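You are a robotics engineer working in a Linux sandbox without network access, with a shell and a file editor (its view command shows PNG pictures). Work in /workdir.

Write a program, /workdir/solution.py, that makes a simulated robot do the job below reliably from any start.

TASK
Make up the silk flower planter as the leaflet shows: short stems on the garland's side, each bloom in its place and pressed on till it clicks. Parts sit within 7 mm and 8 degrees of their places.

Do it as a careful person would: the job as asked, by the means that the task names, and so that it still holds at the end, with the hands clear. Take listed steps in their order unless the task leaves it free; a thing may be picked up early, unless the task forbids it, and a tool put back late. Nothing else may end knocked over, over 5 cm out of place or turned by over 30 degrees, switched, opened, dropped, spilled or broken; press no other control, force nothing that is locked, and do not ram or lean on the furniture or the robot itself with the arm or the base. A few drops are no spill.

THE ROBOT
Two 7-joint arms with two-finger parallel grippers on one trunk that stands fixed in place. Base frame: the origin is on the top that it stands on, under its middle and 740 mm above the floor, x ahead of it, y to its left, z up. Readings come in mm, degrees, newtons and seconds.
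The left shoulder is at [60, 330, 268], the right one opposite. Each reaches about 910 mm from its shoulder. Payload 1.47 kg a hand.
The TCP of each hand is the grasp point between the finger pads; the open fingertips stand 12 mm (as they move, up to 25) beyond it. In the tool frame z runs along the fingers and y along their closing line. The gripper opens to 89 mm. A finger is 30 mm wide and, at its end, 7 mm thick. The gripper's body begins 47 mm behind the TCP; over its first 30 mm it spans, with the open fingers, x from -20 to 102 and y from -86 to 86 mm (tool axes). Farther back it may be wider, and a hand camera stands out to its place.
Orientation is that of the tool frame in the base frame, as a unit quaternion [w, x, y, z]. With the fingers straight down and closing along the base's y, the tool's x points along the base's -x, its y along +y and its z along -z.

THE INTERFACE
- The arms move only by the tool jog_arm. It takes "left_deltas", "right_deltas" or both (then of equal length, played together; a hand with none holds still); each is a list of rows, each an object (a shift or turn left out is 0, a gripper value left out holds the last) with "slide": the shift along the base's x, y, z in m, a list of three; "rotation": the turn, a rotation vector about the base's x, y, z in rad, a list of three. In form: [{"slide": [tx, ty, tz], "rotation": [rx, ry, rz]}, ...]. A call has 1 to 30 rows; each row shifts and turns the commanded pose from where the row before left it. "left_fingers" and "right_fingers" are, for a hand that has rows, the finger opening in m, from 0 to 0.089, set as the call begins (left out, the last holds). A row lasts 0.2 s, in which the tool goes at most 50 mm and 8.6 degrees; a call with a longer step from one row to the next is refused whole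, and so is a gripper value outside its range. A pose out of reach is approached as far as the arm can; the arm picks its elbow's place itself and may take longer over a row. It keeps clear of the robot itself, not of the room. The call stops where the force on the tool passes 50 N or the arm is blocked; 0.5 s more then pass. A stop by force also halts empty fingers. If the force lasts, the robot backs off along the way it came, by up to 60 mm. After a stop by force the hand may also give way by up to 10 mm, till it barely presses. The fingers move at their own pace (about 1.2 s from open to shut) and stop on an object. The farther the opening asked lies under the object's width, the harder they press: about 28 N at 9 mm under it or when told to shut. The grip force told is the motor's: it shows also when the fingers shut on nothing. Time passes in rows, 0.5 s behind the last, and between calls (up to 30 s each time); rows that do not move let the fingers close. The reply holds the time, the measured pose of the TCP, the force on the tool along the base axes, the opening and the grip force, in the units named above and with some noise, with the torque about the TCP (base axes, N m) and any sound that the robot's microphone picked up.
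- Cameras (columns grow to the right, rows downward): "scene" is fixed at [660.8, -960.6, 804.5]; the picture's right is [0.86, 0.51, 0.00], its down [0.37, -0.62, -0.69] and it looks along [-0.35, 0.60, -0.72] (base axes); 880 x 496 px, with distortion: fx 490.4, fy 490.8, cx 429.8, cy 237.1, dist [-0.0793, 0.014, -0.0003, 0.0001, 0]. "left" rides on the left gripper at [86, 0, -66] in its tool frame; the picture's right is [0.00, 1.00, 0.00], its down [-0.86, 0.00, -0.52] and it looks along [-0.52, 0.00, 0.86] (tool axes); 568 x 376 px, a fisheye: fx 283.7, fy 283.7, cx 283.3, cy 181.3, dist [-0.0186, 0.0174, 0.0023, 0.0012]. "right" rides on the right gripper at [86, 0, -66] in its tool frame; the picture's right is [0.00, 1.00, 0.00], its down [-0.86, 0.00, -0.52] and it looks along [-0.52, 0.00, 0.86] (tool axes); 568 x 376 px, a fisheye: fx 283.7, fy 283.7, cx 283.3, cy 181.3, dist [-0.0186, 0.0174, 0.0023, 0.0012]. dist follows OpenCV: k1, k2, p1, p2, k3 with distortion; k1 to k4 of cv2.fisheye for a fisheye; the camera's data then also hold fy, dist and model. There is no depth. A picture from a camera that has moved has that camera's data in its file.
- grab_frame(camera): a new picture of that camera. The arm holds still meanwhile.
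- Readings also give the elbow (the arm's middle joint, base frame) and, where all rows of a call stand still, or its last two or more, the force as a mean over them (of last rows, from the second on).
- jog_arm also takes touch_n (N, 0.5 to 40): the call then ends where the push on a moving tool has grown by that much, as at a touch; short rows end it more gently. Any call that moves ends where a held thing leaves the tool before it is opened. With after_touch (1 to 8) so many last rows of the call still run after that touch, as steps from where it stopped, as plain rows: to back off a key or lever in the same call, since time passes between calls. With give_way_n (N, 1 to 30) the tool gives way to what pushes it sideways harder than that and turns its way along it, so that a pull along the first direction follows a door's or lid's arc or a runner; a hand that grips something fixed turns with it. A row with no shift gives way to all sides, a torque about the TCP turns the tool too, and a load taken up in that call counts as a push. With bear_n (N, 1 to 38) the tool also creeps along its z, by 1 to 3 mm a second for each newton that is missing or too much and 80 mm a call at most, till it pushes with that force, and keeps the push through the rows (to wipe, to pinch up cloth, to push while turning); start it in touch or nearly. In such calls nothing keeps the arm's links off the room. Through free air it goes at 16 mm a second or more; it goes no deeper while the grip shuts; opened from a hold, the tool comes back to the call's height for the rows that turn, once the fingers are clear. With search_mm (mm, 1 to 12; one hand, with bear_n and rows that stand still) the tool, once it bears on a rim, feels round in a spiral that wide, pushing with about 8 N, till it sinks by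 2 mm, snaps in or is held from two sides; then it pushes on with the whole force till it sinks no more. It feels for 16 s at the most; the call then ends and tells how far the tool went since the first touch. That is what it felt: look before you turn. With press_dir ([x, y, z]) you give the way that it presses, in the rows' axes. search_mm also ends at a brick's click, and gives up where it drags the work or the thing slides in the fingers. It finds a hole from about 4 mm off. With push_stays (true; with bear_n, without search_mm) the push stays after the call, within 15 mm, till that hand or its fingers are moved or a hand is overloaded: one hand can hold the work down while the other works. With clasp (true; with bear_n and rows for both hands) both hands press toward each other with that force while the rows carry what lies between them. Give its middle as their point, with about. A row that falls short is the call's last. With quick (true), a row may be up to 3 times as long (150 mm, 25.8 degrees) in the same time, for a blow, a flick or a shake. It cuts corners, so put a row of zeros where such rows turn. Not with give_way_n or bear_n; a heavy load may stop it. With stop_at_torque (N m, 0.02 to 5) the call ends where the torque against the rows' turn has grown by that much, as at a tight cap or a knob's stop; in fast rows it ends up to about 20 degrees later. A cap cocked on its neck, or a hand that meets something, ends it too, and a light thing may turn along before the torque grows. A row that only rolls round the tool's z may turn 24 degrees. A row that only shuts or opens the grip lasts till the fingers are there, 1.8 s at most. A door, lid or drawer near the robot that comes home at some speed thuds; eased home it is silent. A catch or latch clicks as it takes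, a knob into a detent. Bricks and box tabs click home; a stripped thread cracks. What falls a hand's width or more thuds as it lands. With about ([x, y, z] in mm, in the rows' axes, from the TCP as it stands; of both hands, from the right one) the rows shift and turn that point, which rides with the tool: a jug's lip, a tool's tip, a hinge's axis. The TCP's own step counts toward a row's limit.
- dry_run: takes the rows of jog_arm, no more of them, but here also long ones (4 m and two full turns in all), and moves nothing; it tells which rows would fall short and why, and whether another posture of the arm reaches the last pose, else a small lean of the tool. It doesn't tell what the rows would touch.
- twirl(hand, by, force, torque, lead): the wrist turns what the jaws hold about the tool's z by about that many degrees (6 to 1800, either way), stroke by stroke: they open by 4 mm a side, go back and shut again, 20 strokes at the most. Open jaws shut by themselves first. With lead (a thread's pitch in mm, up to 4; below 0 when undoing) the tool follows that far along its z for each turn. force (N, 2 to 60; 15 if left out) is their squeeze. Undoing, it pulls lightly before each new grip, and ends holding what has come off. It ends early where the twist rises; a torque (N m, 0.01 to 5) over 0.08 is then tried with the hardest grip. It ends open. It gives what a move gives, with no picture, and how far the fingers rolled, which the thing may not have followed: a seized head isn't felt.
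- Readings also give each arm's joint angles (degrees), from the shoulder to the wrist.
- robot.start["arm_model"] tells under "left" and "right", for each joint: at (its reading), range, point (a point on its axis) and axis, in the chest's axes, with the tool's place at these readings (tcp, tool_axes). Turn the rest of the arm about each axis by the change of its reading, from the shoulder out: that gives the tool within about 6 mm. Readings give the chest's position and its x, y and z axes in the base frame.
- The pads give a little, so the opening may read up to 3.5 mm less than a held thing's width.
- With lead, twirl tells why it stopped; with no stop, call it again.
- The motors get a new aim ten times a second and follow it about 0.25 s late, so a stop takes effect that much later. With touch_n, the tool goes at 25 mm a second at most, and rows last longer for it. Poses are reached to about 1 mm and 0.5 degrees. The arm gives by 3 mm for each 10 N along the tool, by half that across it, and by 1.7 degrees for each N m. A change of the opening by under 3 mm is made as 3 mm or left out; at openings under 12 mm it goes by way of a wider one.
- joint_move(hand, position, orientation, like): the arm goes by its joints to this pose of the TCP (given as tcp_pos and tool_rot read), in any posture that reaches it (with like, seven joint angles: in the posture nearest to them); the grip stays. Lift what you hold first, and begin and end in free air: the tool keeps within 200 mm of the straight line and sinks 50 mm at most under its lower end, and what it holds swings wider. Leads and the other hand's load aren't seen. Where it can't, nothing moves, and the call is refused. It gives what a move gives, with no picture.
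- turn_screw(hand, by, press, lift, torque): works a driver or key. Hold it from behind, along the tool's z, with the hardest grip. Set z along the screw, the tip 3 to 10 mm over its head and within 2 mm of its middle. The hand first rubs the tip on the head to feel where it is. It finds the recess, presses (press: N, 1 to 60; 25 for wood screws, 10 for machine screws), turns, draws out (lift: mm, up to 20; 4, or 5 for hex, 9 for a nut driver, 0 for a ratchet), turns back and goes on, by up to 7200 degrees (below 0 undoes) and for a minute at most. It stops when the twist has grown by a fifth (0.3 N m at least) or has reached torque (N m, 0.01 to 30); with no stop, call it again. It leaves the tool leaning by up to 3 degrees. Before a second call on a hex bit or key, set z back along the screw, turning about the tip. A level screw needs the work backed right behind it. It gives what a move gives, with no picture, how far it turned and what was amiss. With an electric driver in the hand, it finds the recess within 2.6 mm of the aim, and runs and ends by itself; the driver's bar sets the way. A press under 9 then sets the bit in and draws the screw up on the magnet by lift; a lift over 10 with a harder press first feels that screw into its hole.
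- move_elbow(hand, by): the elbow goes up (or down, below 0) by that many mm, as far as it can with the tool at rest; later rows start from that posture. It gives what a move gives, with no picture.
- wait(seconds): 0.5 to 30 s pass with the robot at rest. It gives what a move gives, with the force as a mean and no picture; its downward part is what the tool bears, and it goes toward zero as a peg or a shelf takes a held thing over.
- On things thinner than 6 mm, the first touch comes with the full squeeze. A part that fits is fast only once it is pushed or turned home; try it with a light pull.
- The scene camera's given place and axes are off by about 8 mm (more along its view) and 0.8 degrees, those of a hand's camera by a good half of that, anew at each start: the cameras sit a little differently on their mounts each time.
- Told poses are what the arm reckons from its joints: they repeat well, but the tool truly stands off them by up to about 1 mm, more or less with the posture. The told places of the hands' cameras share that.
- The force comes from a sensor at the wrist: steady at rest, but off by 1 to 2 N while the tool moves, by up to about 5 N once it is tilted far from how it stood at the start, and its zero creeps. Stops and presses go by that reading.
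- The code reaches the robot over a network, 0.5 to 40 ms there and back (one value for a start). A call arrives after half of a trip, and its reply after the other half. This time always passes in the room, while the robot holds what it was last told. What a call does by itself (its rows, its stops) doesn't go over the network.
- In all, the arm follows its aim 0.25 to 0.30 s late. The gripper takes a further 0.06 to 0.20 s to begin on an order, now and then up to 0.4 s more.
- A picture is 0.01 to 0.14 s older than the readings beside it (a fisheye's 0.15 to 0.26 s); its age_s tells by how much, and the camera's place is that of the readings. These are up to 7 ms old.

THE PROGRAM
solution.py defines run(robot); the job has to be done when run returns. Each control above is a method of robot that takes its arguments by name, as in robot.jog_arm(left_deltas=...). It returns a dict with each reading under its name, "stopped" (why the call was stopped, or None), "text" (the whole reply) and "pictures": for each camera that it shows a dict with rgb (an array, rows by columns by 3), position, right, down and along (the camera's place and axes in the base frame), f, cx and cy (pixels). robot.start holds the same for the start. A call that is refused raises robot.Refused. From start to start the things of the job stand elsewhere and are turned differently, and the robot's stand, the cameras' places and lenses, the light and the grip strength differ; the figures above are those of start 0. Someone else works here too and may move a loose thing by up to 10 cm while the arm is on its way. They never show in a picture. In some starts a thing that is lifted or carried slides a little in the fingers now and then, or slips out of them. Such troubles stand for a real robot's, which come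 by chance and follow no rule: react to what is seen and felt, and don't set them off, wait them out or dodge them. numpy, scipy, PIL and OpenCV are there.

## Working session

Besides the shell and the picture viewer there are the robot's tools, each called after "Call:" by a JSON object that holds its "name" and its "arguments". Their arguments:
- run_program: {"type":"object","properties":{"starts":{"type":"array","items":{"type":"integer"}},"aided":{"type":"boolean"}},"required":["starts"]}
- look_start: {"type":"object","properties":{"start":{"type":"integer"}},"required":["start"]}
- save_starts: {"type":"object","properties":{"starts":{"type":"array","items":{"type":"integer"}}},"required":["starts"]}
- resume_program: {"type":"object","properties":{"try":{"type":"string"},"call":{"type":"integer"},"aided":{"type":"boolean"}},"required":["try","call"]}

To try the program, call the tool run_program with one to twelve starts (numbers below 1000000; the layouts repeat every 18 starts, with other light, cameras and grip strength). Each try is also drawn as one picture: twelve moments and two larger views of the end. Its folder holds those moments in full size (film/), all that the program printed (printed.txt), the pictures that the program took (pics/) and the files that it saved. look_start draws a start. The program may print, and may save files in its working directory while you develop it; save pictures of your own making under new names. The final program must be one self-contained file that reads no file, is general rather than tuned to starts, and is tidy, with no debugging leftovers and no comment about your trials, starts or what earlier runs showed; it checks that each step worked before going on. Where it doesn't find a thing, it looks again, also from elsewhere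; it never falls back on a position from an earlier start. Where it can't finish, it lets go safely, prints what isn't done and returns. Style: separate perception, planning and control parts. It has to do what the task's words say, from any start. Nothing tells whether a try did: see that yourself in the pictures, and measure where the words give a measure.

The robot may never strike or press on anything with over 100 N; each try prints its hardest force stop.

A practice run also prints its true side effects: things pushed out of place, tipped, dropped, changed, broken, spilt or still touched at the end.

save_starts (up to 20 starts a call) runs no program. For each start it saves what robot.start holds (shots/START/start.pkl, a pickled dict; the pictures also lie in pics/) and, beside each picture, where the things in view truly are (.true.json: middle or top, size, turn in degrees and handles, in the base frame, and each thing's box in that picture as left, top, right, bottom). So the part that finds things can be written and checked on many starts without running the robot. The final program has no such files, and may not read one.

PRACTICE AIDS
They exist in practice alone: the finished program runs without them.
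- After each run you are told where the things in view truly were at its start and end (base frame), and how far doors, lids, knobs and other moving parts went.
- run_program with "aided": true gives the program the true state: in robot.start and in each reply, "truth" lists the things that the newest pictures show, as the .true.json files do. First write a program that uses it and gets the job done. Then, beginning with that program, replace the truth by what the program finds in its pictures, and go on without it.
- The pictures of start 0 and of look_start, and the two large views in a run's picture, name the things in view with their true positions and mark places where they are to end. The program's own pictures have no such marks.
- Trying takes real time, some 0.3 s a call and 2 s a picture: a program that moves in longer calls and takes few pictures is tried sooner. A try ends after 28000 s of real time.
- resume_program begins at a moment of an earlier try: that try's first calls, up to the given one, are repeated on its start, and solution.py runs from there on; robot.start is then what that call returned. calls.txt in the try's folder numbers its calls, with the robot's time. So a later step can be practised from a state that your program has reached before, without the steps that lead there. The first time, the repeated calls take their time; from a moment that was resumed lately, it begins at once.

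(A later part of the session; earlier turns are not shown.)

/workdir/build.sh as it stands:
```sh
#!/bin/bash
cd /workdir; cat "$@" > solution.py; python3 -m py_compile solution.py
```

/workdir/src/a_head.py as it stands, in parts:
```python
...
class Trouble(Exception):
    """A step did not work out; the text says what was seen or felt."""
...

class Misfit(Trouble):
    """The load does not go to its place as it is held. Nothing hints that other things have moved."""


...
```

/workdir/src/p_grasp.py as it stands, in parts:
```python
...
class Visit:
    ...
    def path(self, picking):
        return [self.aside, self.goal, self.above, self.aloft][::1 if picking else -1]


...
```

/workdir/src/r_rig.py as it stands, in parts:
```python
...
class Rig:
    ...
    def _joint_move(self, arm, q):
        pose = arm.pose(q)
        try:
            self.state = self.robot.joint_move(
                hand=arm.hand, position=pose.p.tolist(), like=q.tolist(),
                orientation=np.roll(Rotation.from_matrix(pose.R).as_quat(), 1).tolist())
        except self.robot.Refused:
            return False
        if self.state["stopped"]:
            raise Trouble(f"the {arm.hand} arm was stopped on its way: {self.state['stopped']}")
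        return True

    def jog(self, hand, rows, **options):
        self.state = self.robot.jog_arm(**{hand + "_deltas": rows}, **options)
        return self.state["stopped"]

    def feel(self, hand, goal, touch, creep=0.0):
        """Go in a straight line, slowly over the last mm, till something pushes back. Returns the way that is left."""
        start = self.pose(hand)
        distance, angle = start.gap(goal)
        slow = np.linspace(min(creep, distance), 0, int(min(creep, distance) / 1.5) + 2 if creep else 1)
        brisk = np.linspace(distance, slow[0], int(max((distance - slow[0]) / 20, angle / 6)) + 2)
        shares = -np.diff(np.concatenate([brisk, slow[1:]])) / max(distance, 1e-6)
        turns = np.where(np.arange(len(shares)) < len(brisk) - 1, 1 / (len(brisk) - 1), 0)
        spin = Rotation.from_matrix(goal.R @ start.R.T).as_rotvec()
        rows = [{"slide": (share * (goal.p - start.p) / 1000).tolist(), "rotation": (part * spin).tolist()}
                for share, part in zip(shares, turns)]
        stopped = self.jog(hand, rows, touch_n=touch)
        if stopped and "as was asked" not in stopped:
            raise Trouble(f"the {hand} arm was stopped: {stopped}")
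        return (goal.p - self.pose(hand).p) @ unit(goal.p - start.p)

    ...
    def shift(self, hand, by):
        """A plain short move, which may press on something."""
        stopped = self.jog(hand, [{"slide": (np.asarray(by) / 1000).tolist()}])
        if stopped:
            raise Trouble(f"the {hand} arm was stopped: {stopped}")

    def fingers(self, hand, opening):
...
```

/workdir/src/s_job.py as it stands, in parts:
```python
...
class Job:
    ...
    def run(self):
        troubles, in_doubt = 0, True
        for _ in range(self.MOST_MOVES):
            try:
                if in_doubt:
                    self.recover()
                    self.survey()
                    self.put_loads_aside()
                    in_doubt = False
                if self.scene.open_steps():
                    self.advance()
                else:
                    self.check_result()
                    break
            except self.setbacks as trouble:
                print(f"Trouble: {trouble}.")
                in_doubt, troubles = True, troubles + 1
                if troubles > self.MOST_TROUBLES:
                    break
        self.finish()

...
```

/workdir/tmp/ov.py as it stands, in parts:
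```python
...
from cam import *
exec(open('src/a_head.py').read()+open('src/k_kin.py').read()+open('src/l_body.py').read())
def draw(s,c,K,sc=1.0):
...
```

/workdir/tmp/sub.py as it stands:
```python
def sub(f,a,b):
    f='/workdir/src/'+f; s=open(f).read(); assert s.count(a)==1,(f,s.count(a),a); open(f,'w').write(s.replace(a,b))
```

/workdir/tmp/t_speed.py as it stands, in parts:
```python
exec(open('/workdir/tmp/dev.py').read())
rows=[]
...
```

```bash
cd /workdir && cat runs/*/printed.txt 2>/dev/null | grep -i "stopped" | sed 's/[0-9.]\+/N/g' | sort | uniq -c | sort -rn | head -20; ls runs | tail -5; cat tmp/spy.py; cat tmp/sub.py
```

```text
     15 Trouble: the left arm was stopped on its way: stopped (left hand): the force on the tool passed its limit at N N (the readings are from after the stop); the commanded pose is now the measured oneN
      6 ['stopped', 'right hand would fall short', 'truth', 'pictures']
      5 Trouble: the right arm was stopped: stopped in row N (right hand): the held thing left the tool; the commanded pose is now the measured oneN
      5 Trouble: the right arm was stopped on its way: stopped (right hand): the held thing left the tool; the commanded pose is now the measured oneN
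      3 Trouble: the left arm was stopped: stopped in row N (left hand): the held thing left the tool; the commanded pose is now the measured oneN | The planter is made upN
      3 Trouble: the left arm was stopped: stopped in row N (left hand): the held thing left the tool; the commanded pose is now the measured oneN
      2 insert [N, -N, N] F [-N, -N, N] w N N ["stopped in row N (right hand): the force on the tool changed by as much as was asked; the commanded pose now lies on the row's line, as far along as the tool got"]
      2 [N  Ns cpu  N]    jog N [N N N] F [N N N] w N N stopped in row N (left hand): the force on the tool changed by as much 
      2 Trouble: the left arm was stopped on its way: stopped (left hand): the held thing left the tool; the commanded pose is now the measured oneN
      1 {'stopped': None, 'text': 'right hand would fall short: row N, N, N, N, N (row N: joint N, N at its end (N is at the shoulder); short by N mm and N degrees; another posture of the arm reaches the last pose)', 'right hand would fall short': 'row N, N, N, N, N (row N: joint N, N at its end (N is at the shoulder); short by N mm and N degrees; another posture of the arm reaches the last pose)', 'pictures': {}}
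      1 touch [N, -N, N] F [-N, -N, N] w N N ["stopped in row N (right hand): the force on the tool changed by as much as was asked; the commanded pose now lies on the row's line, as far along as the tool got"]
      1 stopped in row N (left hand): the arm was blocked; the commanded pose is now the measured one
      1 stopped None
      1 ped: stopped in row N (left hand): the held thing left the tool; the commanded pose is now the measured oneN | Trouble: the right arm was stopped: stopped in row N (right hand): the held thing left the tool; the commanded pose is now the measured oneN | Trouble: the right arm was stopped: stopped in row N (right hand): the held thing left the tool; the commanded pose is now the measured oneN | The planter is made upN
      1 in [N, -N, N] F [-N, -N, N] w N N ["stopped in row N (right hand): the force on the tool changed by as much as was asked; the commanded pose now lies on the row's line, as far along as the tool got"]
      1 es not stand at the bottom of hole N | Trouble: no way is found to bring the short stem to its placeN | Trouble: not found: shortN | Trouble: no way is found to bring the short stem to its placeN | Trouble: not found: shortN | Trouble: the left arm was stopped on its way: stopped (left hand): the held thing left the tool; the commanded pose is now the measured oneN | Not done: red, white, red, yellow, purple, yellow
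      1 easured oneN | Trouble: the short stem does not stand at the bottom of hole N | Trouble: the right arm finds no free wayN | Trouble: the fingers came to a stop N mm short of the short stemN | Trouble: the left hand came to a stop N mm from its aimN | Trouble: the left arm was stopped on its way: stopped (left hand): the held thing left the tool; the commanded pose is now the measured oneN | The planter is made upN
      1 b N [-N, -N, N, N, N, N, N] [N, -N, N] [N, -N, -N, N, -N, N, -N] stopped in row N (left hand): the arm was blocked; the commanded pose is now the measured one
      1 [N  Ns cpu N]    jog N [N N  N] F [N N  N] w N N stopped in row N (left hand): the force on the tool changed by as much 
      1 [N  Ns cpu N]    jog N [N N  N] F [N  N N] w N N stopped in row N (left hand): the force on the tool changed by as much 
048_start127
048_start128
048_start129
048_start130
048_start131


# ---------------------------------------------------------------- dev only
import time, traceback, pickle
np.set_printoptions(suppress=True, precision=1, linewidth=200)
LOG = []; MOVES = []; FEELS = []
def say(*a):
    _print(f"[{SPY.n:3d} {SPY.t:4.0f}s c{time.process_time():3.0f}]", *a, file=OUT)
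import io, builtins
OUT = io.StringIO(); _print = builtins.print; SAID = []
def print(*a): SAID.append(' '.join(map(str, a)))
def tpart(t):
    ax = heading(t['yaw']) * np.sin(np.radians(t['tilt'])) + UP * np.cos(np.radians(t['tilt']))
    kind = t['name'].split()[0]; p = Part(kind, np.zeros(3), ax); c = np.array(t['centre'], float)
    if p.is_stem and t['tilt'] > 45: c = c + 3 * UP
    p.foot = c - ax * p.length / 2
    return p
def vs(thing):
    T = SPY.truth
    if not T: return ''
    if isinstance(thing, Crate):
        ts = [t for t in T if thing.kind in t['name'] and ('leaflet' in t['name']) == (thing.kind == 'leaflet')]
        if not ts: return 'no truth'
        t = ts[0]
        return f"err {thing.middle - t['centre']} yaw {(bearing(thing.pose.R[:, 0]) - t['yaw'] + 90) % 180 - 90:.2f} tilt {angle_between(thing.pose.R[:, 2], UP):.1f}/{t.get('tilt')}"
    ts = [t for t in T if t['name'].endswith('stem' if thing.is_stem else 'bloom')]
    if not ts: return 'no truth'
    c = thing.at(thing.length / 2)
    q = min((tpart(t) for t in ts), key=lambda q: norm(q.at(q.length / 2) - c))
    return f"err mid {c - q.at(q.length / 2)} foot {thing.foot - q.foot} tip {thing.tip - q.tip} lean {thing.lean:.1f}/{q.lean:.0f}"
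class Spy:
    def __init__(s, r):
        s.r = r; s.start = r.start; s.Refused = r.Refused; s.truth = r.start.get('truth'); s.n = 0; s.d = r.start; s.t = 0; s.verbose = False; s.pics = 0
    def note(s, k, ok):
        load = s.job.rig.loads[k['hand']]
        MOVES.append(dict(n=s.n, hand=k['hand'], ok=ok, like=k['like'], q={h: s.d[h + '_joint angles'] for h in HANDS}, load=load and dump(load), width=s.d[k['hand'] + '_grip_width']))
    def __getattr__(s, n):
        def f(**k):
            try: d = getattr(s.r, n)(**k)
            except s.Refused as e:
                say('REFUSED', n, str(e)[:60], np.round(k.get('like', 0)), np.array(s.d[k['hand'] + '_joint angles'])); s.note(k, False); raise
            if n == 'joint_move': s.note(k, True)
            s.d = {**s.d, **d}; s.n += 1; s.t = d.get('time_s', s.t)
            if n == 'grab_frame':
                s.truth = d.get('truth'); s.last = d['pictures'][k['camera']]; s.pics += 1
            if n == 'joint_move':
                dv = np.abs(np.array(d[k['hand'] + '_joint angles']) - k['like']).max()
                if dv > 25: say('dev', round(dv), np.round(k['like']), d[k['hand'] + '_joint angles'])
            heard = [l for l in d.get('text', '').splitlines() if 'heard' in l]
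            if n == 'jog_arm' and (s.verbose or d.get('stopped') or heard):
                h = 'left' if 'left_deltas' in k else 'right'
                say('   jog', len(k[h + '_deltas']), np.array(d[h + '_tcp_pos']), 'F', np.array(d[h + '_force']), 'w', d[h + '_grip_width'], d[h + '_grip_force'], (d.get('stopped') or '')[:70], heard or '')
            elif d.get('stopped') or heard: say('  ', n, d.get('stopped'), heard)
            return d
        return f
def wrap(cls, name, after=None, before=None):
    orig = getattr(cls, name)
    def f(self, *a, **k):
        if before: before(self, *a, **k)
        r = orig(self, *a, **k)
        if after: after(self, r, *a, **k)
        return r
    setattr(cls, name, f)
def _photo(rig, v, cam):
    pic = dict(SPY.last); pic['rgb'] = cv2.imencode('.jpg', np.asarray(pic['rgb']), [1, 97])[1]
    v.number = len(LOG)
    LOG.append(dict(cam=cam, tag=[f.name for f in traceback.extract_stack() if f.name not in ('f', '_photo', 'look_at', 'inspect', 'look_round')][-1], n=SPY.n, pic=pic, truth=SPY.truth, corr=rig.cameras[cam].correction.copy(),
                    load=rig.loads.get(cam) and dump(rig.loads[cam]), state={k: x for k, x in rig.state.items() if k not in ('pictures', 'truth')}))
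def dump(t):
    return (t.kind, t.pose.p, t.pose.R, t.seated) if isinstance(t, Crate) else (t.kind, t.foot, t.axis)
wrap(Rig, 'photo', _photo)
EVENTS = []
def event(what, scene, **k):
    EVENTS.append(dict(what=what, n=SPY.n, pics=len(LOG), crates=[dump(c) for c in scene.crates.values()], loose=[dump(p) for p in scene.loose],
                       mounted={key: dump(p) for key, p in scene.mounted.items()}, **k))
def _stock(sc, r, views):
    event('stock', sc, views=[v.number for v in views])
    say('stock', len(views), 'views; unseen', sc.unseen(), '|', ' '.join(f"{t.kind}{t.middle.round().astype(int).tolist()}".replace(' ', '') for t in sc.things()))
wrap(Scene, 'take_stock', _stock)
for _n in ('calibrate', 'compare'): wrap(Job, _n, lambda j, r, *a, _n=_n: say(_n, j.hand, j.rig.cameras[j.hand].correction.round(2).tolist(), j.hand in j.calibrated))
wrap(Job, 'find_garland', lambda j, r: say('garland', j.scene.garland_known, round(bearing(j.scene.holder.pose.R[:, 0]))))
def plan_text(p):
    return f"{p.hand} {p.thing.kind} {p.thing.middle} -> {p.place.middle} mount {p.mounting} cost {p.hold.cost:.0f}+{p.pick.cost:.0f}+{p.put.cost:.0f} open {p.hold.opening}"
wrap(Planner, 'next_move', lambda s, p, *a: say('PLAN', p and plan_text(p)), lambda s, kind, place: event('plan', s.scene, kind=kind, place=dump(place)))
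wrap(Scene, 'restudy', lambda s, r, t, v: say('restudy', r.kind, 'moved', r.middle - t.middle, vs(r)), lambda s, t, v: event('restudy', s, thing=dump(t), views=[x.number for x in v]))
wrap(Scene, 'restudy_holder', lambda s, r, v: say('holder', vs(s.holder)))
wrap(Scene, 'restudy_stem', lambda s, r, h, v: say('stem', h, vs(s.standing(h, stem_for(h)))), lambda s, h, v: event('restudy_stem', s, hole=h, views=[x.number for x in v]))
wrap(Job, 'check_stem', lambda j, r, h: say('stem stands', h, vs(j.scene.standing(h, stem_for(h))) if (h, stem_for(h)) in j.scene.mounted else 'NOT: LOOSE'), lambda j, h: event('check_stem', j.scene, hole=h))
wrap(Job, 'pick', lambda j, p, *a: say('picked', p and plan_text(p), 'w', j.rig.opening(j.hand)))
def _pre(j, v): j._was = j.rig.loads[j.hand]
def _post(j, r, v):
    now = j.rig.loads[j.hand]
    d = f"dfoot {now.foot - j._was.foot} dang {angle_between(now.axis, j._was.axis):.1f}" if isinstance(now, Part) else f"d {now.pose.p - j._was.pose.p} {now.pose.gap(j._was.pose)[1]:.1f}"
    say('load', d, '|', vs(now.placed(v.tool)))
wrap(Job, 'check_load', _post, _pre)
def _feel(rig, r, hand, goal, touch, creep=0):
    P = rig.pose(hand); FEELS.append((SPY.n, bool(rig.state['stopped']), P.p - goal.p, np.degrees(Rotation.from_matrix(P.R @ goal.R.T).as_rotvec())))
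wrap(Rig, 'feel', _feel)
def _on(j, *a, **k): SPY.verbose = True
def _off(j, *a, **k): SPY.verbose = False
wrap(Job, 'probe', None, _on); wrap(Job, 'enter_planter', None, _on); wrap(Job, 'let_go', None, _off); wrap(Job, 'recover', None, _off); wrap(Job, 'grip', _off, _on)
_init = Trouble.__init__
def _trouble(self, *a):
    _init(self, *a); say('TROUBLE', a[0], [f.name for f in traceback.extract_stack()[-6:-1] if f.name != 'f'])
Trouble.__init__ = _trouble
Job.MOST_TROUBLES = 7
import sys
_print2 = print
def print(*a):
    e = sys.exc_info()[1]
    if isinstance(e, (ValueError, LookupError)): traceback.print_exc(file=OUT); SAID.append('PYERROR')
    _print2(*a)
def run(robot):
    global SPY
    SPY = Spy(robot); job = SPY.job = Job(SPY)
    try: job.run()
    except Exception as e:
        traceback.print_exc(file=OUT); SAID.append('CRASH ' + repr(e))
    say('end; pictures', SPY.pics)
    open('log.txt', 'w').write(OUT.getvalue()); _print(' | '.join(SAID)[-420:])
    t = job.scene.table
    pickle.dump(dict(log=LOG, events=EVENTS, moves=MOVES, feels=FEELS, model=SPY.start['arm_model'], table=(t.frame.p, t.frame.R, t.low, t.high), truth=[]), open('data.pkl', 'wb'))
def sub(f,a,b):
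    f='/workdir/src/'+f; s=open(f).read(); assert s.count(a)==1,(f,s.count(a),a); open(f,'w').write(s.replace(a,b))
```

```bash
cd /workdir && cat src/p_grasp.py
```

```text
@dataclass
class Hold:
    """A way to grip: the thing as it then lies in the tool frame, the opening to come with and the one to ask."""
    load: object
    opening: float
    squeeze: float
    cost: float

    def tool_poses(self, thing):
        own = self.load.frames()[0].inverse()
        return [frame * own for frame in thing.frames()]

    def reach_down(self):
        """How much of a stem stands out beyond the fingers, toward its foot."""
        return ((np.array([(x, 0, fingertip(7)) for x in (-FINGER_HALF_WIDTH, FINGER_HALF_WIDTH)]) - self.load.foot)
                @ self.load.axis).min()


def holder_holds(holder, mounting):
    """The holder hangs by the middle of its upper edges, with the tool upright or slanted along it.

    To be mounted, it must be held by its top."""
    families = []
    rolls = [roll for roll in ((0,) if mounting else (0, 90, -90, 180)) if abs(abs(roll) - holder.lean) < 70]
    for roll, slant in itertools.product(rolls, (0, -13, 13, -25, 25)):
        width, height = np.roll(SIZES["holder"][1:], roll // 90)
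        axes = turn((0, 1, 0), slant + 180)
        corner = np.array([-FINGER_HALF_WIDTH * np.sign(axes[0, 2] * abs(slant)), 0, fingertip(width)])
        families.append([])
        for depth, play in itertools.product((24, 13.5), (20, 12)):
            top = Pose(corner * [0.3, 1, 1] + (depth + 0.7 * corner[0] * axes[0, 2]) * axes[:, 2], axes)
            load = Crate("holder", top * Pose(-(height + SIZES["holder"][2]) / 2 * UP)).rolled(roll)
            families[-1].append(Hold(load, width + play, width - 10, abs(slant) + 20 - play + 2.5 * (24 - depth)))
    return families


def stem_holds(stem, mounting):
    """Stems are held in a corner of the pads, under the leaves or else over them. Above 0, the slant turns the foot
    toward the camera. The bite is how far the corner reaches past the stem. A standing stem turns its leaves aside."""
    slants = (45, 55, 36, 65) if mounting else (90, -90, 70, -115, 45, -135)
    bites = (10, 8, 6, 4.5, 3.3) if mounting else (10, 8, 6, 4.5, 3.3, 2.4)
    if stem.kind == "short":
        spans = {52: 0, 108: 70}
    else:
        spans = {76: 0, 64: 8, 90: 12, 103: 25, **({} if mounting else {48: 40, 163: 70})}
    families, pads = [], hand_spheres(8)
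    for top, slant in itertools.product(spans, slants):
        axis, inward = turn((0, 1, 0), slant) @ -UP, np.sign(slant) * turn((0, 1, 0), slant)[:, 0]
        corner = np.array([-FINGER_HALF_WIDTH * np.sign(inward[0] + 1e-9 * slant), 0, fingertip(7)])
        families.append([])
        for bite, opening in itertools.product(bites, (26, 17)):
            along = top - min(bite * abs(axis[2] / axis[0]), 14) if abs(slant) <= 90 else top - 22
            load = Part(stem.kind, corner + bite * inward - along * axis, axis)
            cost = spans[top] + 10 * slants.index(slant) + 200 / bite - 20 + 1.5 * (26 - opening)
            if stem.lean < 45 or clearance([load.leaves()], pads[:, :3], pads[:, 3]).min() > -3.5:
                families[-1].append(Hold(load, opening, 0, cost))
    return [family for family in families if family]


def bloom_holds(bloom, mounting):
    """Blooms are held by their waist near a corner of the pads, with the socket slanted toward the camera. A steep
    hold is less sure, and is for mounting where room is short.

    One that is upside down is best held from far aside, so that it can be laid on its side. One that lies in a corner
    may have to be taken askew, between its face and its socket."""
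    families, leans = [], [(slant, 0) for slant in (30, 37, 22, 44, 12)]
    if bloom.overturned:
        leans = [] if mounting else [(slant, 0) for slant in (-141, 116, -146, 165, 145, -165)]
    elif not mounting:
        leans += [(slant, 0) for slant in (60, -15, 80, -40)]
        askew = [*itertools.product((50, 75, 25, -35), (-25, 25)), *itertools.product((15, 40, -20, 65), (-48, 48)),
                 *itertools.product((25, 0.1, -25), (-60, 60))]
        leans += askew * bool(bloom.lean > 25)
    for number, (slant, skew) in enumerate(leans):
        axis = turn((0, 1, 0), slant) @ turn((1, 0, 0), skew) @ -UP
        least = 5 * min(number, 9) + abs(skew) + 25 * (mounting and slant < 20)
        families.append([])
        for inset, opening in itertools.product((11, 7), (62, 53)):
            point = np.array([(inset - FINGER_HALF_WIDTH) * np.sign(slant), 0, fingertip(BLOOM_WIDTH) - inset])
            cost = least + 3 * (11 - inset) + 1.5 * (62 - opening)
            families[-1].append(Hold(Part(bloom.kind, point - BLOOM_WAIST * axis, axis), opening, 33, cost))
    return families


def holds(thing, mounting):
    """Families of holds that turn the arm alike, the best first."""
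    ways = holder_holds if thing.kind == "holder" else stem_holds if thing.is_stem else bloom_holds
    families = [sorted(family, key=lambda hold: hold.cost) for family in ways(thing, mounting)]
    return sorted(families, key=lambda family: family[0].cost)


@dataclass
class Visit:
    """Straight moves at a thing or its place. The open fingers go between goal and aside; the load goes between
    goal, above and aloft. The posture is that in which the arm begins them."""
    goal: Pose
    aside: Pose
    above: Pose
    aloft: Pose
    cost: float
    posture: np.ndarray = None

    def path(self, picking):
        return [self.aside, self.goal, self.above, self.aloft][::1 if picking else -1]


@dataclass
class Transfer:
    hand: str
    hold: Hold
    thing: object
    place: object
    pick: Visit
    put: Visit
    mounting: bool

    @property
    def grip_cost(self):
        return self.hold.cost + self.pick.cost

    @property
    def cost(self):
        return self.grip_cost + self.put.cost


HOVER = 65.0
LEAST_GAP, TIGHT_GAP, GOOD_GAP, TABLE_GAP = 1.0, 3.0, 12.0, 1.2


def grasp_gaps(room, centres, radii):
    """Like clearance, but foliage counts as a tight fit even some way into it."""
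    leaves = clearance([solid for solid in room if isinstance(solid, Foliage)], centres, radii)
    rest = clearance([solid for solid in room if not isinstance(solid, Foliage)], centres, radii)
    return np.minimum(rest, np.maximum(leaves, TIGHT_GAP + 0.25 * (leaves - TIGHT_GAP)))


def sweep(room, spheres, poses, shifts):
    """For straight ways that begin at the poses, the gap of each sphere at each step."""
    centres = carried(spheres, np.array([pose.R for pose in poses]), np.array([pose.p for pose in poses]))
    return grasp_gaps(room, centres + np.multiply.outer(np.linspace(0, 1, 6), shifts)[:, :, None], spheres[:, 3])


def tightness(gaps):
    """The cost of sweeps; infinite where they come too near."""
    each = gaps.min(0)
    least = each.min(1)
    costs = 1.5 * norm(np.maximum(GOOD_GAP - each, 0)) + 25 * np.maximum(TIGHT_GAP - least, 0)
    return np.where(least > LEAST_GAP, costs, np.inf)


def ways_out(room, spheres, poses, ways):
    """For each pose, the shift along the best of its ways that leads into free air, and its cost."""
    shifts = HOVER * unit([np.broadcast_to(way, (len(poses), 3)) for way in ways])
    sweeps = [sweep(room, spheres, poses, shift) for shift in shifts]
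    costs = np.array([tightness(gaps) + 2 * np.maximum(TRAVEL_GAP - gaps[-1].min(1), 0) + 2 * k
                      for k, gaps in enumerate(sweeps)])
    return shifts[costs.argmin(0), np.arange(len(poses))], costs.min(0)


def free_goals(room, spheres, goals):
    centres = carried(spheres, np.array([goal.R for goal in goals]), np.array([goal.p for goal in goals]))
    above = np.flatnonzero((centres[..., 2] - spheres[:, 3]).min(1) > TABLE_GAP)
    gaps = grasp_gaps(room, centres[above], spheres[:, 3]).min(1)
    return [goals[k] for k in above[gaps > LEAST_GAP]]


def visits(room, hold, thing, rise):
    """The visits at which the gripper stays clear of the room (less the table). The load is free so high above.

    A stem may graze what it lies against."""
    spheres = hand_spheres(hold.opening)
    goals = free_goals(room + KEEP_OUT, spheres, hold.tool_poses(thing))
    if not goals:
        return []
    back, aboves = -np.array([goal.R[:, 2] for goal in goals]), [goal.shifted(rise * UP) for goal in goals]
    if thing.kind in STEM_LENGTH:
        ways = [level(back), level(back) + 0.2 * UP] if thing.lean < 45 else [UP, back + UP]
    elif thing.kind in BLOOMS:
        ways = [back, thing.axis if thing.lean < 60 else UP, level(back) + 0.3 * UP]
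    else:
        ways = [[UP - goal.R[2, 1] * goal.R[:, 1] for goal in goals]]
    asides, open_costs = ways_out(room + KEEP_OUT, spheres, goals, ways)
    load, at_rest = hold.load.spheres(), thing.spheres()
    if thing.kind in STEM_LENGTH:
        load[:, 3] -= np.maximum(TIGHT_GAP - clearance(room, at_rest[:, :3], at_rest[:, 3]), 0)
    loaded = np.vstack([hand_spheres(hold.squeeze + 9), load])
    alofts, load_costs = ways_out(room, loaded, aboves, [UP, back + UP, level(back) + 0.3 * UP])
    costs = open_costs + 0.5 * load_costs
    if thing.kind in STEM_LENGTH and thing.lean > 45:
        costs += 60 * np.abs([goal.R[2, 1] for goal in goals])
    return [Visit(goal, goal.shifted(aside), above, above.shifted(aloft), cost)
            for goal, aside, above, aloft, cost in zip(goals, asides, aboves, alofts, costs) if np.isfinite(cost)]


def best_visit(space, here, options, picking):
    """The visit that the arm can make most easily, with its posture; None if it can make none."""
    if not options:
        return None
    options = sorted(options, key=lambda visit: visit.cost)[::len(options) // 25 + 1]
    index, q, slack = postures(space, [visit.path(picking)[0] for visit in options], max(16, 300 // len(options)), here)
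    costs = (np.array([options[k].cost for k in index]) + 0.5 * strain(q) + 0.08 * effort(q, here)
             + np.maximum(15 - slack, 0))
    for k in np.argsort(costs)[:24]:
        if follow(space, q[k], options[index[k]].path(picking)[1:]) is not None:
            return replace(options[index[k]], cost=costs[k], posture=q[k])
    return None


def sunk(thing):
    """How far a thing has to rise to be out of the planter or a hole, or off a stem's pin."""
    if thing.kind == "holder":
        return max(SIZES["planter"][2] - thing.box.bounds[0][2], 15.0)
    if thing.kind in STEM_LENGTH:
        tops = np.array([SIZES["block"][2], SIZES["holder"][2] + PLANTER_FLOOR]) - thing.foot[2]
        return tops[int(thing.foot[2] > 15)] if thing.lean < 45 else 20.0
    return PIN + 1


def drop_point(hold, place):
    """Where the load is let go. What goes into something goes as far down as the fingers allow, and sinks the rest.
    What is to come to rest on another side is turned far enough to tip the rest of the way."""
    if place.kind in BLOOMS:
        if place.lean < 45 or place.overturned:
            return place
        tipping = turn(np.cross(UP, place.axis), 76 - place.lean)
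        return place.placed(Pose().turned(tipping, place.middle).shifted(5.5 * UP))
    if place.kind in STEM_LENGTH and place.lean < 45:
        return place.placed(Pose(max(HOLE_DEPTH + 3.5 - hold.reach_down(), 0) * UP))
    if place.kind == "holder" and abs(place.pose.R[2] @ hold.load.pose.R[2]) < 0.5:
        corners, along = place.box.corners(), place.pose.R[:, 0]
        return place.placed(Pose().turned(turn(along, 31), corners[np.argmin(corners @ (np.cross(UP, along) + UP))]))
    spheres, floor = hand_spheres(hold.opening), SIZES["planter"][2] if place.kind == "holder" and place.seated else 0.0
    lowest = max((pose.out(spheres[:, :3])[:, 2] - spheres[:, 3]).min() for pose in hold.tool_poses(place))
    return place.placed(Pose(max(floor + 2.5 - lowest, 0.5) * UP))


def put_visits(room, hold, place):
    drop = drop_point(hold, place)
    return visits(room, hold, drop, sunk(drop) + 14)


def wary(visit, misses):
    """The visit, at a higher cost if grips like its own have failed."""
    alike = sum(np.all(np.array(visit.goal.gap(miss)) < (7, 20)) for miss in misses)
    return replace(visit, cost=visit.cost + 45 * alike)


def plan_transfer(space, here, room, thing, place, mounting, misses):
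    """The best way for this arm to take the thing to the place; None if there is none."""
    best = None
    for family in holds(thing, mounting):
        if best and family[0].cost > best.cost - 25:
            break
        options = []
        for hold in family:
            if len(options) == 3:
                break
            picks = [wary(visit, misses) for visit in visits(room, hold, thing, sunk(thing) + 14)]
            puts = put_visits(room, hold, place) if picks else []
            if puts:
                options.append((hold.cost + min(v.cost for v in picks) + min(v.cost for v in puts), hold, picks, puts))
        for _, hold, picks, puts in sorted(options, key=lambda option: option[0])[:2]:
            pick = best_visit(space.opened(hold.opening), here, picks, picking=True)
            put = pick and best_visit(space.opened(hold.opening), pick.posture, puts, picking=False)
            if put:
                plan = Transfer(space.arm.hand, hold, thing, place, pick, put, mounting)
                best = min(best or plan, plan, key=lambda plan: plan.cost)
                break
    return best


@dataclass
class Entry:
    """The holder leaning into the planter by one corner, which lies toward its end and its side."""
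    goal: Pose
    corner: np.ndarray
    end: np.ndarray
    side: np.ndarray
    DIP, PLAY, STANDOFF = 7.0, 2.0, 5.0

    def leans(self):
        """Corner down, long edge down, and level."""
        roll = turn(np.cross(UP, self.side), 12)
        return turn(np.cross(UP, self.end), 4) @ roll, roll, np.eye(3)

    def first_offset(self):
        return (SIZES["planter"][2] - self.corner[2] - self.DIP) * UP - self.STANDOFF * (self.end + self.side)

    def pose(self, lean, offset):
        return self.goal.turned(lean, self.corner).shifted(offset)


def best_entry(space, here, goal, holder):
    """The corner that leaves the gripper most room; the goal is the tool's pose at which the holder is let go."""
    options = []
    for signs in itertools.product((1, -1), repeat=2):
        corner = holder.pose.out(np.array([*signs, 0]) * SIZES["holder"] / 2)
        entry = Entry(goal, corner, *(sign * axis for sign, axis in zip(signs, holder.pose.R.T)))
        pose = entry.pose(entry.leans()[0], entry.first_offset())
        path = follow(space, here, [pose])
        if path is not None:
            options.append((space.tool_gap(pose.p[None], pose.R[None])[0] - 0.1 * strain(path[-1])[0], entry))
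    if not options:
        raise Misfit("the arm can't lean the holder into the planter")
    return max(options, key=lambda option: option[0])[1]


def covering(thing, parts):
    """The stems that lie across a thing."""
    if thing.kind == "holder":
        return [part for part in parts if thing.box.distance(part.probes() - 12 * UP).min() < 0]
    line = thing.at(np.linspace(0, thing.length, 40)) if thing.is_stem else thing.middle[None]
    above = []
    for stem in parts:
        if stem is not thing and stem.is_stem:
            points = stem.at(np.linspace(0, stem.length, 60))
            over = (cdist(level(line), level(points)) < (5 if thing.is_stem else 18)) & (points[:, 2] > line[:, 2:] + 2)
            above += [stem] * bool(over.any())
    return above


def resting_leans(thing):
    """How a thing may be set down, the best first: an overturned one is righted in steps, or else moved as it is."""
    if thing.kind == "holder":
        return [90 * (thing.lean > 135)]
    if thing.is_stem:
        return [90]
    return [ON_ITS_SIDE, UPSIDE_DOWN] if thing.overturned else [UPRIGHT] + [ON_ITS_SIDE] * bool(thing.lean > 25)


def resting_ways(kind, lean, spot, outward):
    """The ways in which a thing can rest at a spot, each with its cost for an arm that comes along this bearing."""
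    ways = []
    for yaw in range(-180, 180, 45):
        if kind == "holder":
            crate = Crate(kind, upright(spot, outward + yaw)).rolled(lean)
            ways.append((RANDOM.uniform(0, 20), crate.placed(Pose(-crate.box.bounds[0][2] * UP))))
        elif kind in STEM_LENGTH:
            axis = unit(heading(outward + 180 + yaw) + 18 / (STEM_LENGTH[kind] - 42) * UP)
            stem = Part(kind, spot - level(axis) * STEM_LENGTH[kind] / 2 + 3 * UP, axis)
            ways.append((0.2 * max(abs(yaw) - 60, 0), stem))
        elif lean == ON_ITS_SIDE or not yaw:
            axis = turn(heading(outward + 90 + yaw), lean) @ UP
            bloom = Part(kind, spot + BLOOM_RESTS[lean] * UP - BLOOM_WAIST * axis, axis)
            ways.append((RANDOM.uniform(0, 20) + 0.1 * abs(yaw), bloom))
    return ways


def resting_places(scene, thing, shoulder):
    """Places on bare table at which a thing could be set down, the handiest for an arm first."""
    spots = scene.table.points(45.0).reshape(-1, 3)
    handy = (np.abs(norm(spots - level(shoulder)) - 440) < 230) & (spots[:, 0] > 100)
    spots = spots[scene.table.holds(spots, 110) & handy]
    room, places = scene.room([thing]) + scene.fixtures, []
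    spots = spots[clearance(room, spots + 15 * UP, 0.0) > 40]
    costs = (0.1 * np.abs(norm(spots - level(shoulder)) - 470) + 0.08 * norm(spots - thing.middle)
             - 0.3 * clearance(room, spots + 15 * UP, 70.0))
    for lean, count in zip(resting_leans(thing), (8, 4)):
        options = [(cost + more, place) for cost, spot in zip(costs, spots)
                   for more, place in resting_ways(thing.kind, lean, spot, bearing(spot - shoulder))]
        chosen = []
        for _, place in sorted(options, key=lambda option: option[0]):
            spheres = place.spheres()
            if (clearance(room, spheres[:, :3], spheres[:, 3]).min() > 28
                    and all(norm(place.middle - seen.middle) > 40 for seen in chosen)):
                bare, pale = votes(shown(scene.views, level(spheres[:, :3]), scene.walls()), TABLE, PALE)
                chosen += [place] * bool((bare > pale).mean() > 0.9)
                if len(chosen) == count:
                    break
        places += chosen
    return places


class Planner:
    """Chooses the arm, the thing and the way. The stations map each hand, the likelier first, to its space and joints;
    the misses are the tool poses of grips that have failed."""
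    EASY, HARD = 85.0, 150.0

    def __init__(self, scene, stations, misses):
        self.scene, self.stations, self.misses = scene, stations, misses

    def transfer(self, hand, thing, place, mounting, without=()):
        room = self.scene.room([thing, *without])
        space, here = self.stations[hand]
        if norm([thing.middle, place.middle] - space.arm.shoulder).max() > 950:
            return None
        return plan_transfer(space.among(room + [TABLE_TOP]), here, room, thing, place, mounting, self.misses)

    def direct(self, things, place, without=()):
        """The best way to bring one of the things to the place. A change of arms counts against it."""
        best, least = None, np.inf
        for number, hand in enumerate(self.stations):
            for thing in things if least > self.EASY + 40 * number else []:
                plan = self.transfer(hand, thing, place, True, without)
                if plan and plan.cost + 35 * number < least:
                    best, least = plan, plan.cost + 35 * number
                if least < self.EASY:
                    break
        return best

    def aside(self, thing, place=None):
        """A way to set a thing down where it is free, and from where it can be brought to the place, if given.

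        Spots that are handy for the nearer arm are tried first, then those for the other."""
        shoulders = sorted((space.arm.shoulder for space, _ in self.stations.values()),
                           key=lambda shoulder: norm(shoulder - (place or thing).middle))
        spots = (spot for shoulder in shoulders for spot in resting_places(self.scene, thing, shoulder))
        for spot in spots if self.can_take(thing) else []:
            plans = [plan for hand in self.stations if (plan := self.transfer(hand, thing, spot, False))]
            onward = plans and place and self.direct([spot], place, [thing])
            if plans and (not place or onward and onward.grip_cost < self.EASY):
                return min(plans, key=lambda plan: plan.cost)
        return None

    def can_take(self, thing, without=()):
        room = self.scene.room([thing, *without])
        for family in holds(thing, False):
            options = [visit for hold in family[-3:] for visit in visits(room, hold, thing, sunk(thing) + 14)]
            if any(best_visit(space.among(room + [TABLE_TOP]), here, options, picking=True)
                   for space, here in self.stations.values()):
                return True
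        return False

    def blockers(self, thing):
        """The parts that keep a thing from being taken, the worst first."""
        gaps = {part: cdist(part.probes(), thing.probes()).min() for part in self.scene.loose if part is not thing}
        near = [part for part in sorted(gaps, key=gaps.get)[:3] if gaps[part] < 120]
        if self.can_take(thing) or not self.can_take(thing, near):
            return []
        return sorted(near, key=lambda part: not self.can_take(thing, [part]))

    def next_move(self, kind, place):
        """A transfer to the place or else one that prepares it: of a part to a handier spot, or out of the way.

        None if there is none."""
        loose = self.scene.loose
        needed = [solid for solid in place.solids() if not isinstance(solid, Foliage)]
        for part in loose:
            if min(solid.distance(part.probes()).min() for solid in needed) < 4:
                return part.kind == kind and self.direct([part], place) or self.aside(part)
        things = [self.scene.holder] if kind == "holder" else [part for part in loose if part.kind == kind]
        free = [thing for thing in things if not covering(thing, loose)]
        plan = self.direct(free, place)
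        if plan and (plan.cost < self.HARD or plan.grip_cost < self.EASY):
            return plan
        for thing in free:
            detour = self.aside(thing, place)
            if detour and (not plan or detour.pick.cost < plan.pick.cost - 15):
                return detour
        if plan:
            return plan
        hindering = [part for thing in things for part in covering(thing, loose) or self.blockers(thing) + [thing]]
        hindering += [upper for part in hindering for upper in covering(part, loose)] + things
        for part in sorted(dict.fromkeys(hindering), key=lambda part: len(covering(part, loose))):
            detour = self.aside(part)
            if detour:
                return detour
        return None
```

```bash
cd /workdir && cat > tmp/e1.py <<'EOF'
import sys; sys.path.insert(0,'/workdir/tmp')
from sub import sub
sub('a_head.py','''class Misfit(Trouble):''','''class Bump(Trouble):
    """An arm has run into something. That must not happen again and again."""


class Misfit(Trouble):''')
sub('r_rig.py','''        if self.state["stopped"]:
            raise Trouble(f"the {arm.hand} arm was stopped on its way: {self.state['stopped']}")
        return True

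    def jog(self, hand, rows, **options):
        self.state = self.robot.jog_arm(**{hand + "_deltas": rows}, **options)
        return self.state["stopped"]
''','''        self._check_stop(arm.hand)
        return True

    def _check_stop(self, hand):
        """Nothing but a touch that was asked for may end a move."""
        stopped = self.state["stopped"]
        if stopped and "left the tool" in stopped:
            raise Trouble(f"the load has slipped out of the {hand} hand")
        if stopped and "as was asked" not in stopped:
            raise Bump(f"the {hand} arm has {stopped}")

    def jog(self, hand, rows, **options):
        self.state = self.robot.jog_arm(**{hand + "_deltas": rows}, **options)
        self._check_stop(hand)
''')
sub('r_rig.py','''        stopped = self.jog(hand, rows, touch_n=touch)
        if stopped and "as was asked" not in stopped:
            raise Trouble(f"the {hand} arm was stopped: {stopped}")
''','''        self.jog(hand, rows, touch_n=touch)
''')
sub('r_rig.py','''        stopped = self.jog(hand, [{"slide": (np.asarray(by) / 1000).tolist()}])
        if stopped:
            raise Trouble(f"the {hand} arm was stopped: {stopped}")
''','''        self.jog(hand, [{"slide": (np.asarray(by) / 1000).tolist()}])
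''')
EOF
grep -rn "w [0-9.]* [0-9.]* stopped" runs/0[34]*/log.txt | grep " jog 1 " | grep -v "as much" | head; grep -n "fingers(" src/*.py
```

```text
src/r_rig.py:150:    def fingers(self, hand, opening):
src/s_job.py:98:                rig.fingers(hand, self.hold.opening)
src/s_job.py:230:            rig.fingers(hand, WIDE_OPEN)
src/s_job.py:302:        rig.fingers(hand, self.hold.opening)
src/s_job.py:341:        width = rig.fingers(hand, self.hold.squeeze)
src/s_job.py:343:            rig.fingers(hand, self.hold.opening)
src/s_job.py:410:        rig.fingers(hand, self.hold.opening)
```

```bash
cd /workdir && cat > tmp/e1.py <<'EOF'
import sys; sys.path.insert(0,'/workdir/tmp')
from sub import sub
sub('a_head.py','''class Misfit(Trouble):''','''class Bump(Trouble):
    """An arm has run into something, which must not happen again and again."""


class Misfit(Trouble):''')
sub('r_rig.py','''        if self.state["stopped"]:
            raise Trouble(f"the {arm.hand} arm was stopped on its way: {self.state['stopped']}")
        return True

    def jog(self, hand, rows, **options):
        self.state = self.robot.jog_arm(**{hand + "_deltas": rows}, **options)
        return self.state["stopped"]
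''','''        self._check_move(arm.hand)
        return True

    def _check_move(self, hand):
        """Nothing but a touch that was asked for should end a move early."""
        stopped = self.state["stopped"]
        if stopped and "left the tool" in stopped:
            raise Trouble(f"the load has slipped out of the {hand} hand")
        if stopped and "as was asked" not in stopped:
            raise Bump(f"the {hand} arm was held up: {stopped}")

    def jog(self, hand, rows, **options):
        self.state = self.robot.jog_arm(**{hand + "_deltas": rows}, **options)
''')
sub('r_rig.py','''        stopped = self.jog(hand, rows, touch_n=touch)
        if stopped and "as was asked" not in stopped:
            raise Trouble(f"the {hand} arm was stopped: {stopped}")
''','''        self.jog(hand, rows, touch_n=touch)
        self._check_move(hand)
''')
sub('r_rig.py','''        stopped = self.jog(hand, [{"slide": (np.asarray(by) / 1000).tolist()}])
        if stopped:
            raise Trouble(f"the {hand} arm was stopped: {stopped}")
''','''        self.jog(hand, [{"slide": (np.asarray(by) / 1000).tolist()}])
        self._check_move(hand)
''')
sub('s_job.py','''                in_doubt, troubles = True, troubles + 1
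''','''                in_doubt, troubles = True, troubles + (5 if isinstance(trouble, Bump) else 1)
''')
EOF
python3 tmp/e1.py && grep -n "\.jog(" src/*.py && sed -i 's/^Job.MOST_TROUBLES = 7/Job.MOST_TROUBLES = 9/' tmp/spy.py && cp -r src src_bak13 && ./build.sh src/*.py tmp/spy.py && echo ok
```

```text
src/r_rig.py:134:        self.jog(hand, rows, touch_n=touch)
src/r_rig.py:151:        self.jog(hand, [{"slide": (np.asarray(by) / 1000).tolist()}])
src/r_rig.py:155:        self.jog(hand, [{"slide": [0, 0, 0]}], **{hand + "_fingers": opening / 1000})
ok
```

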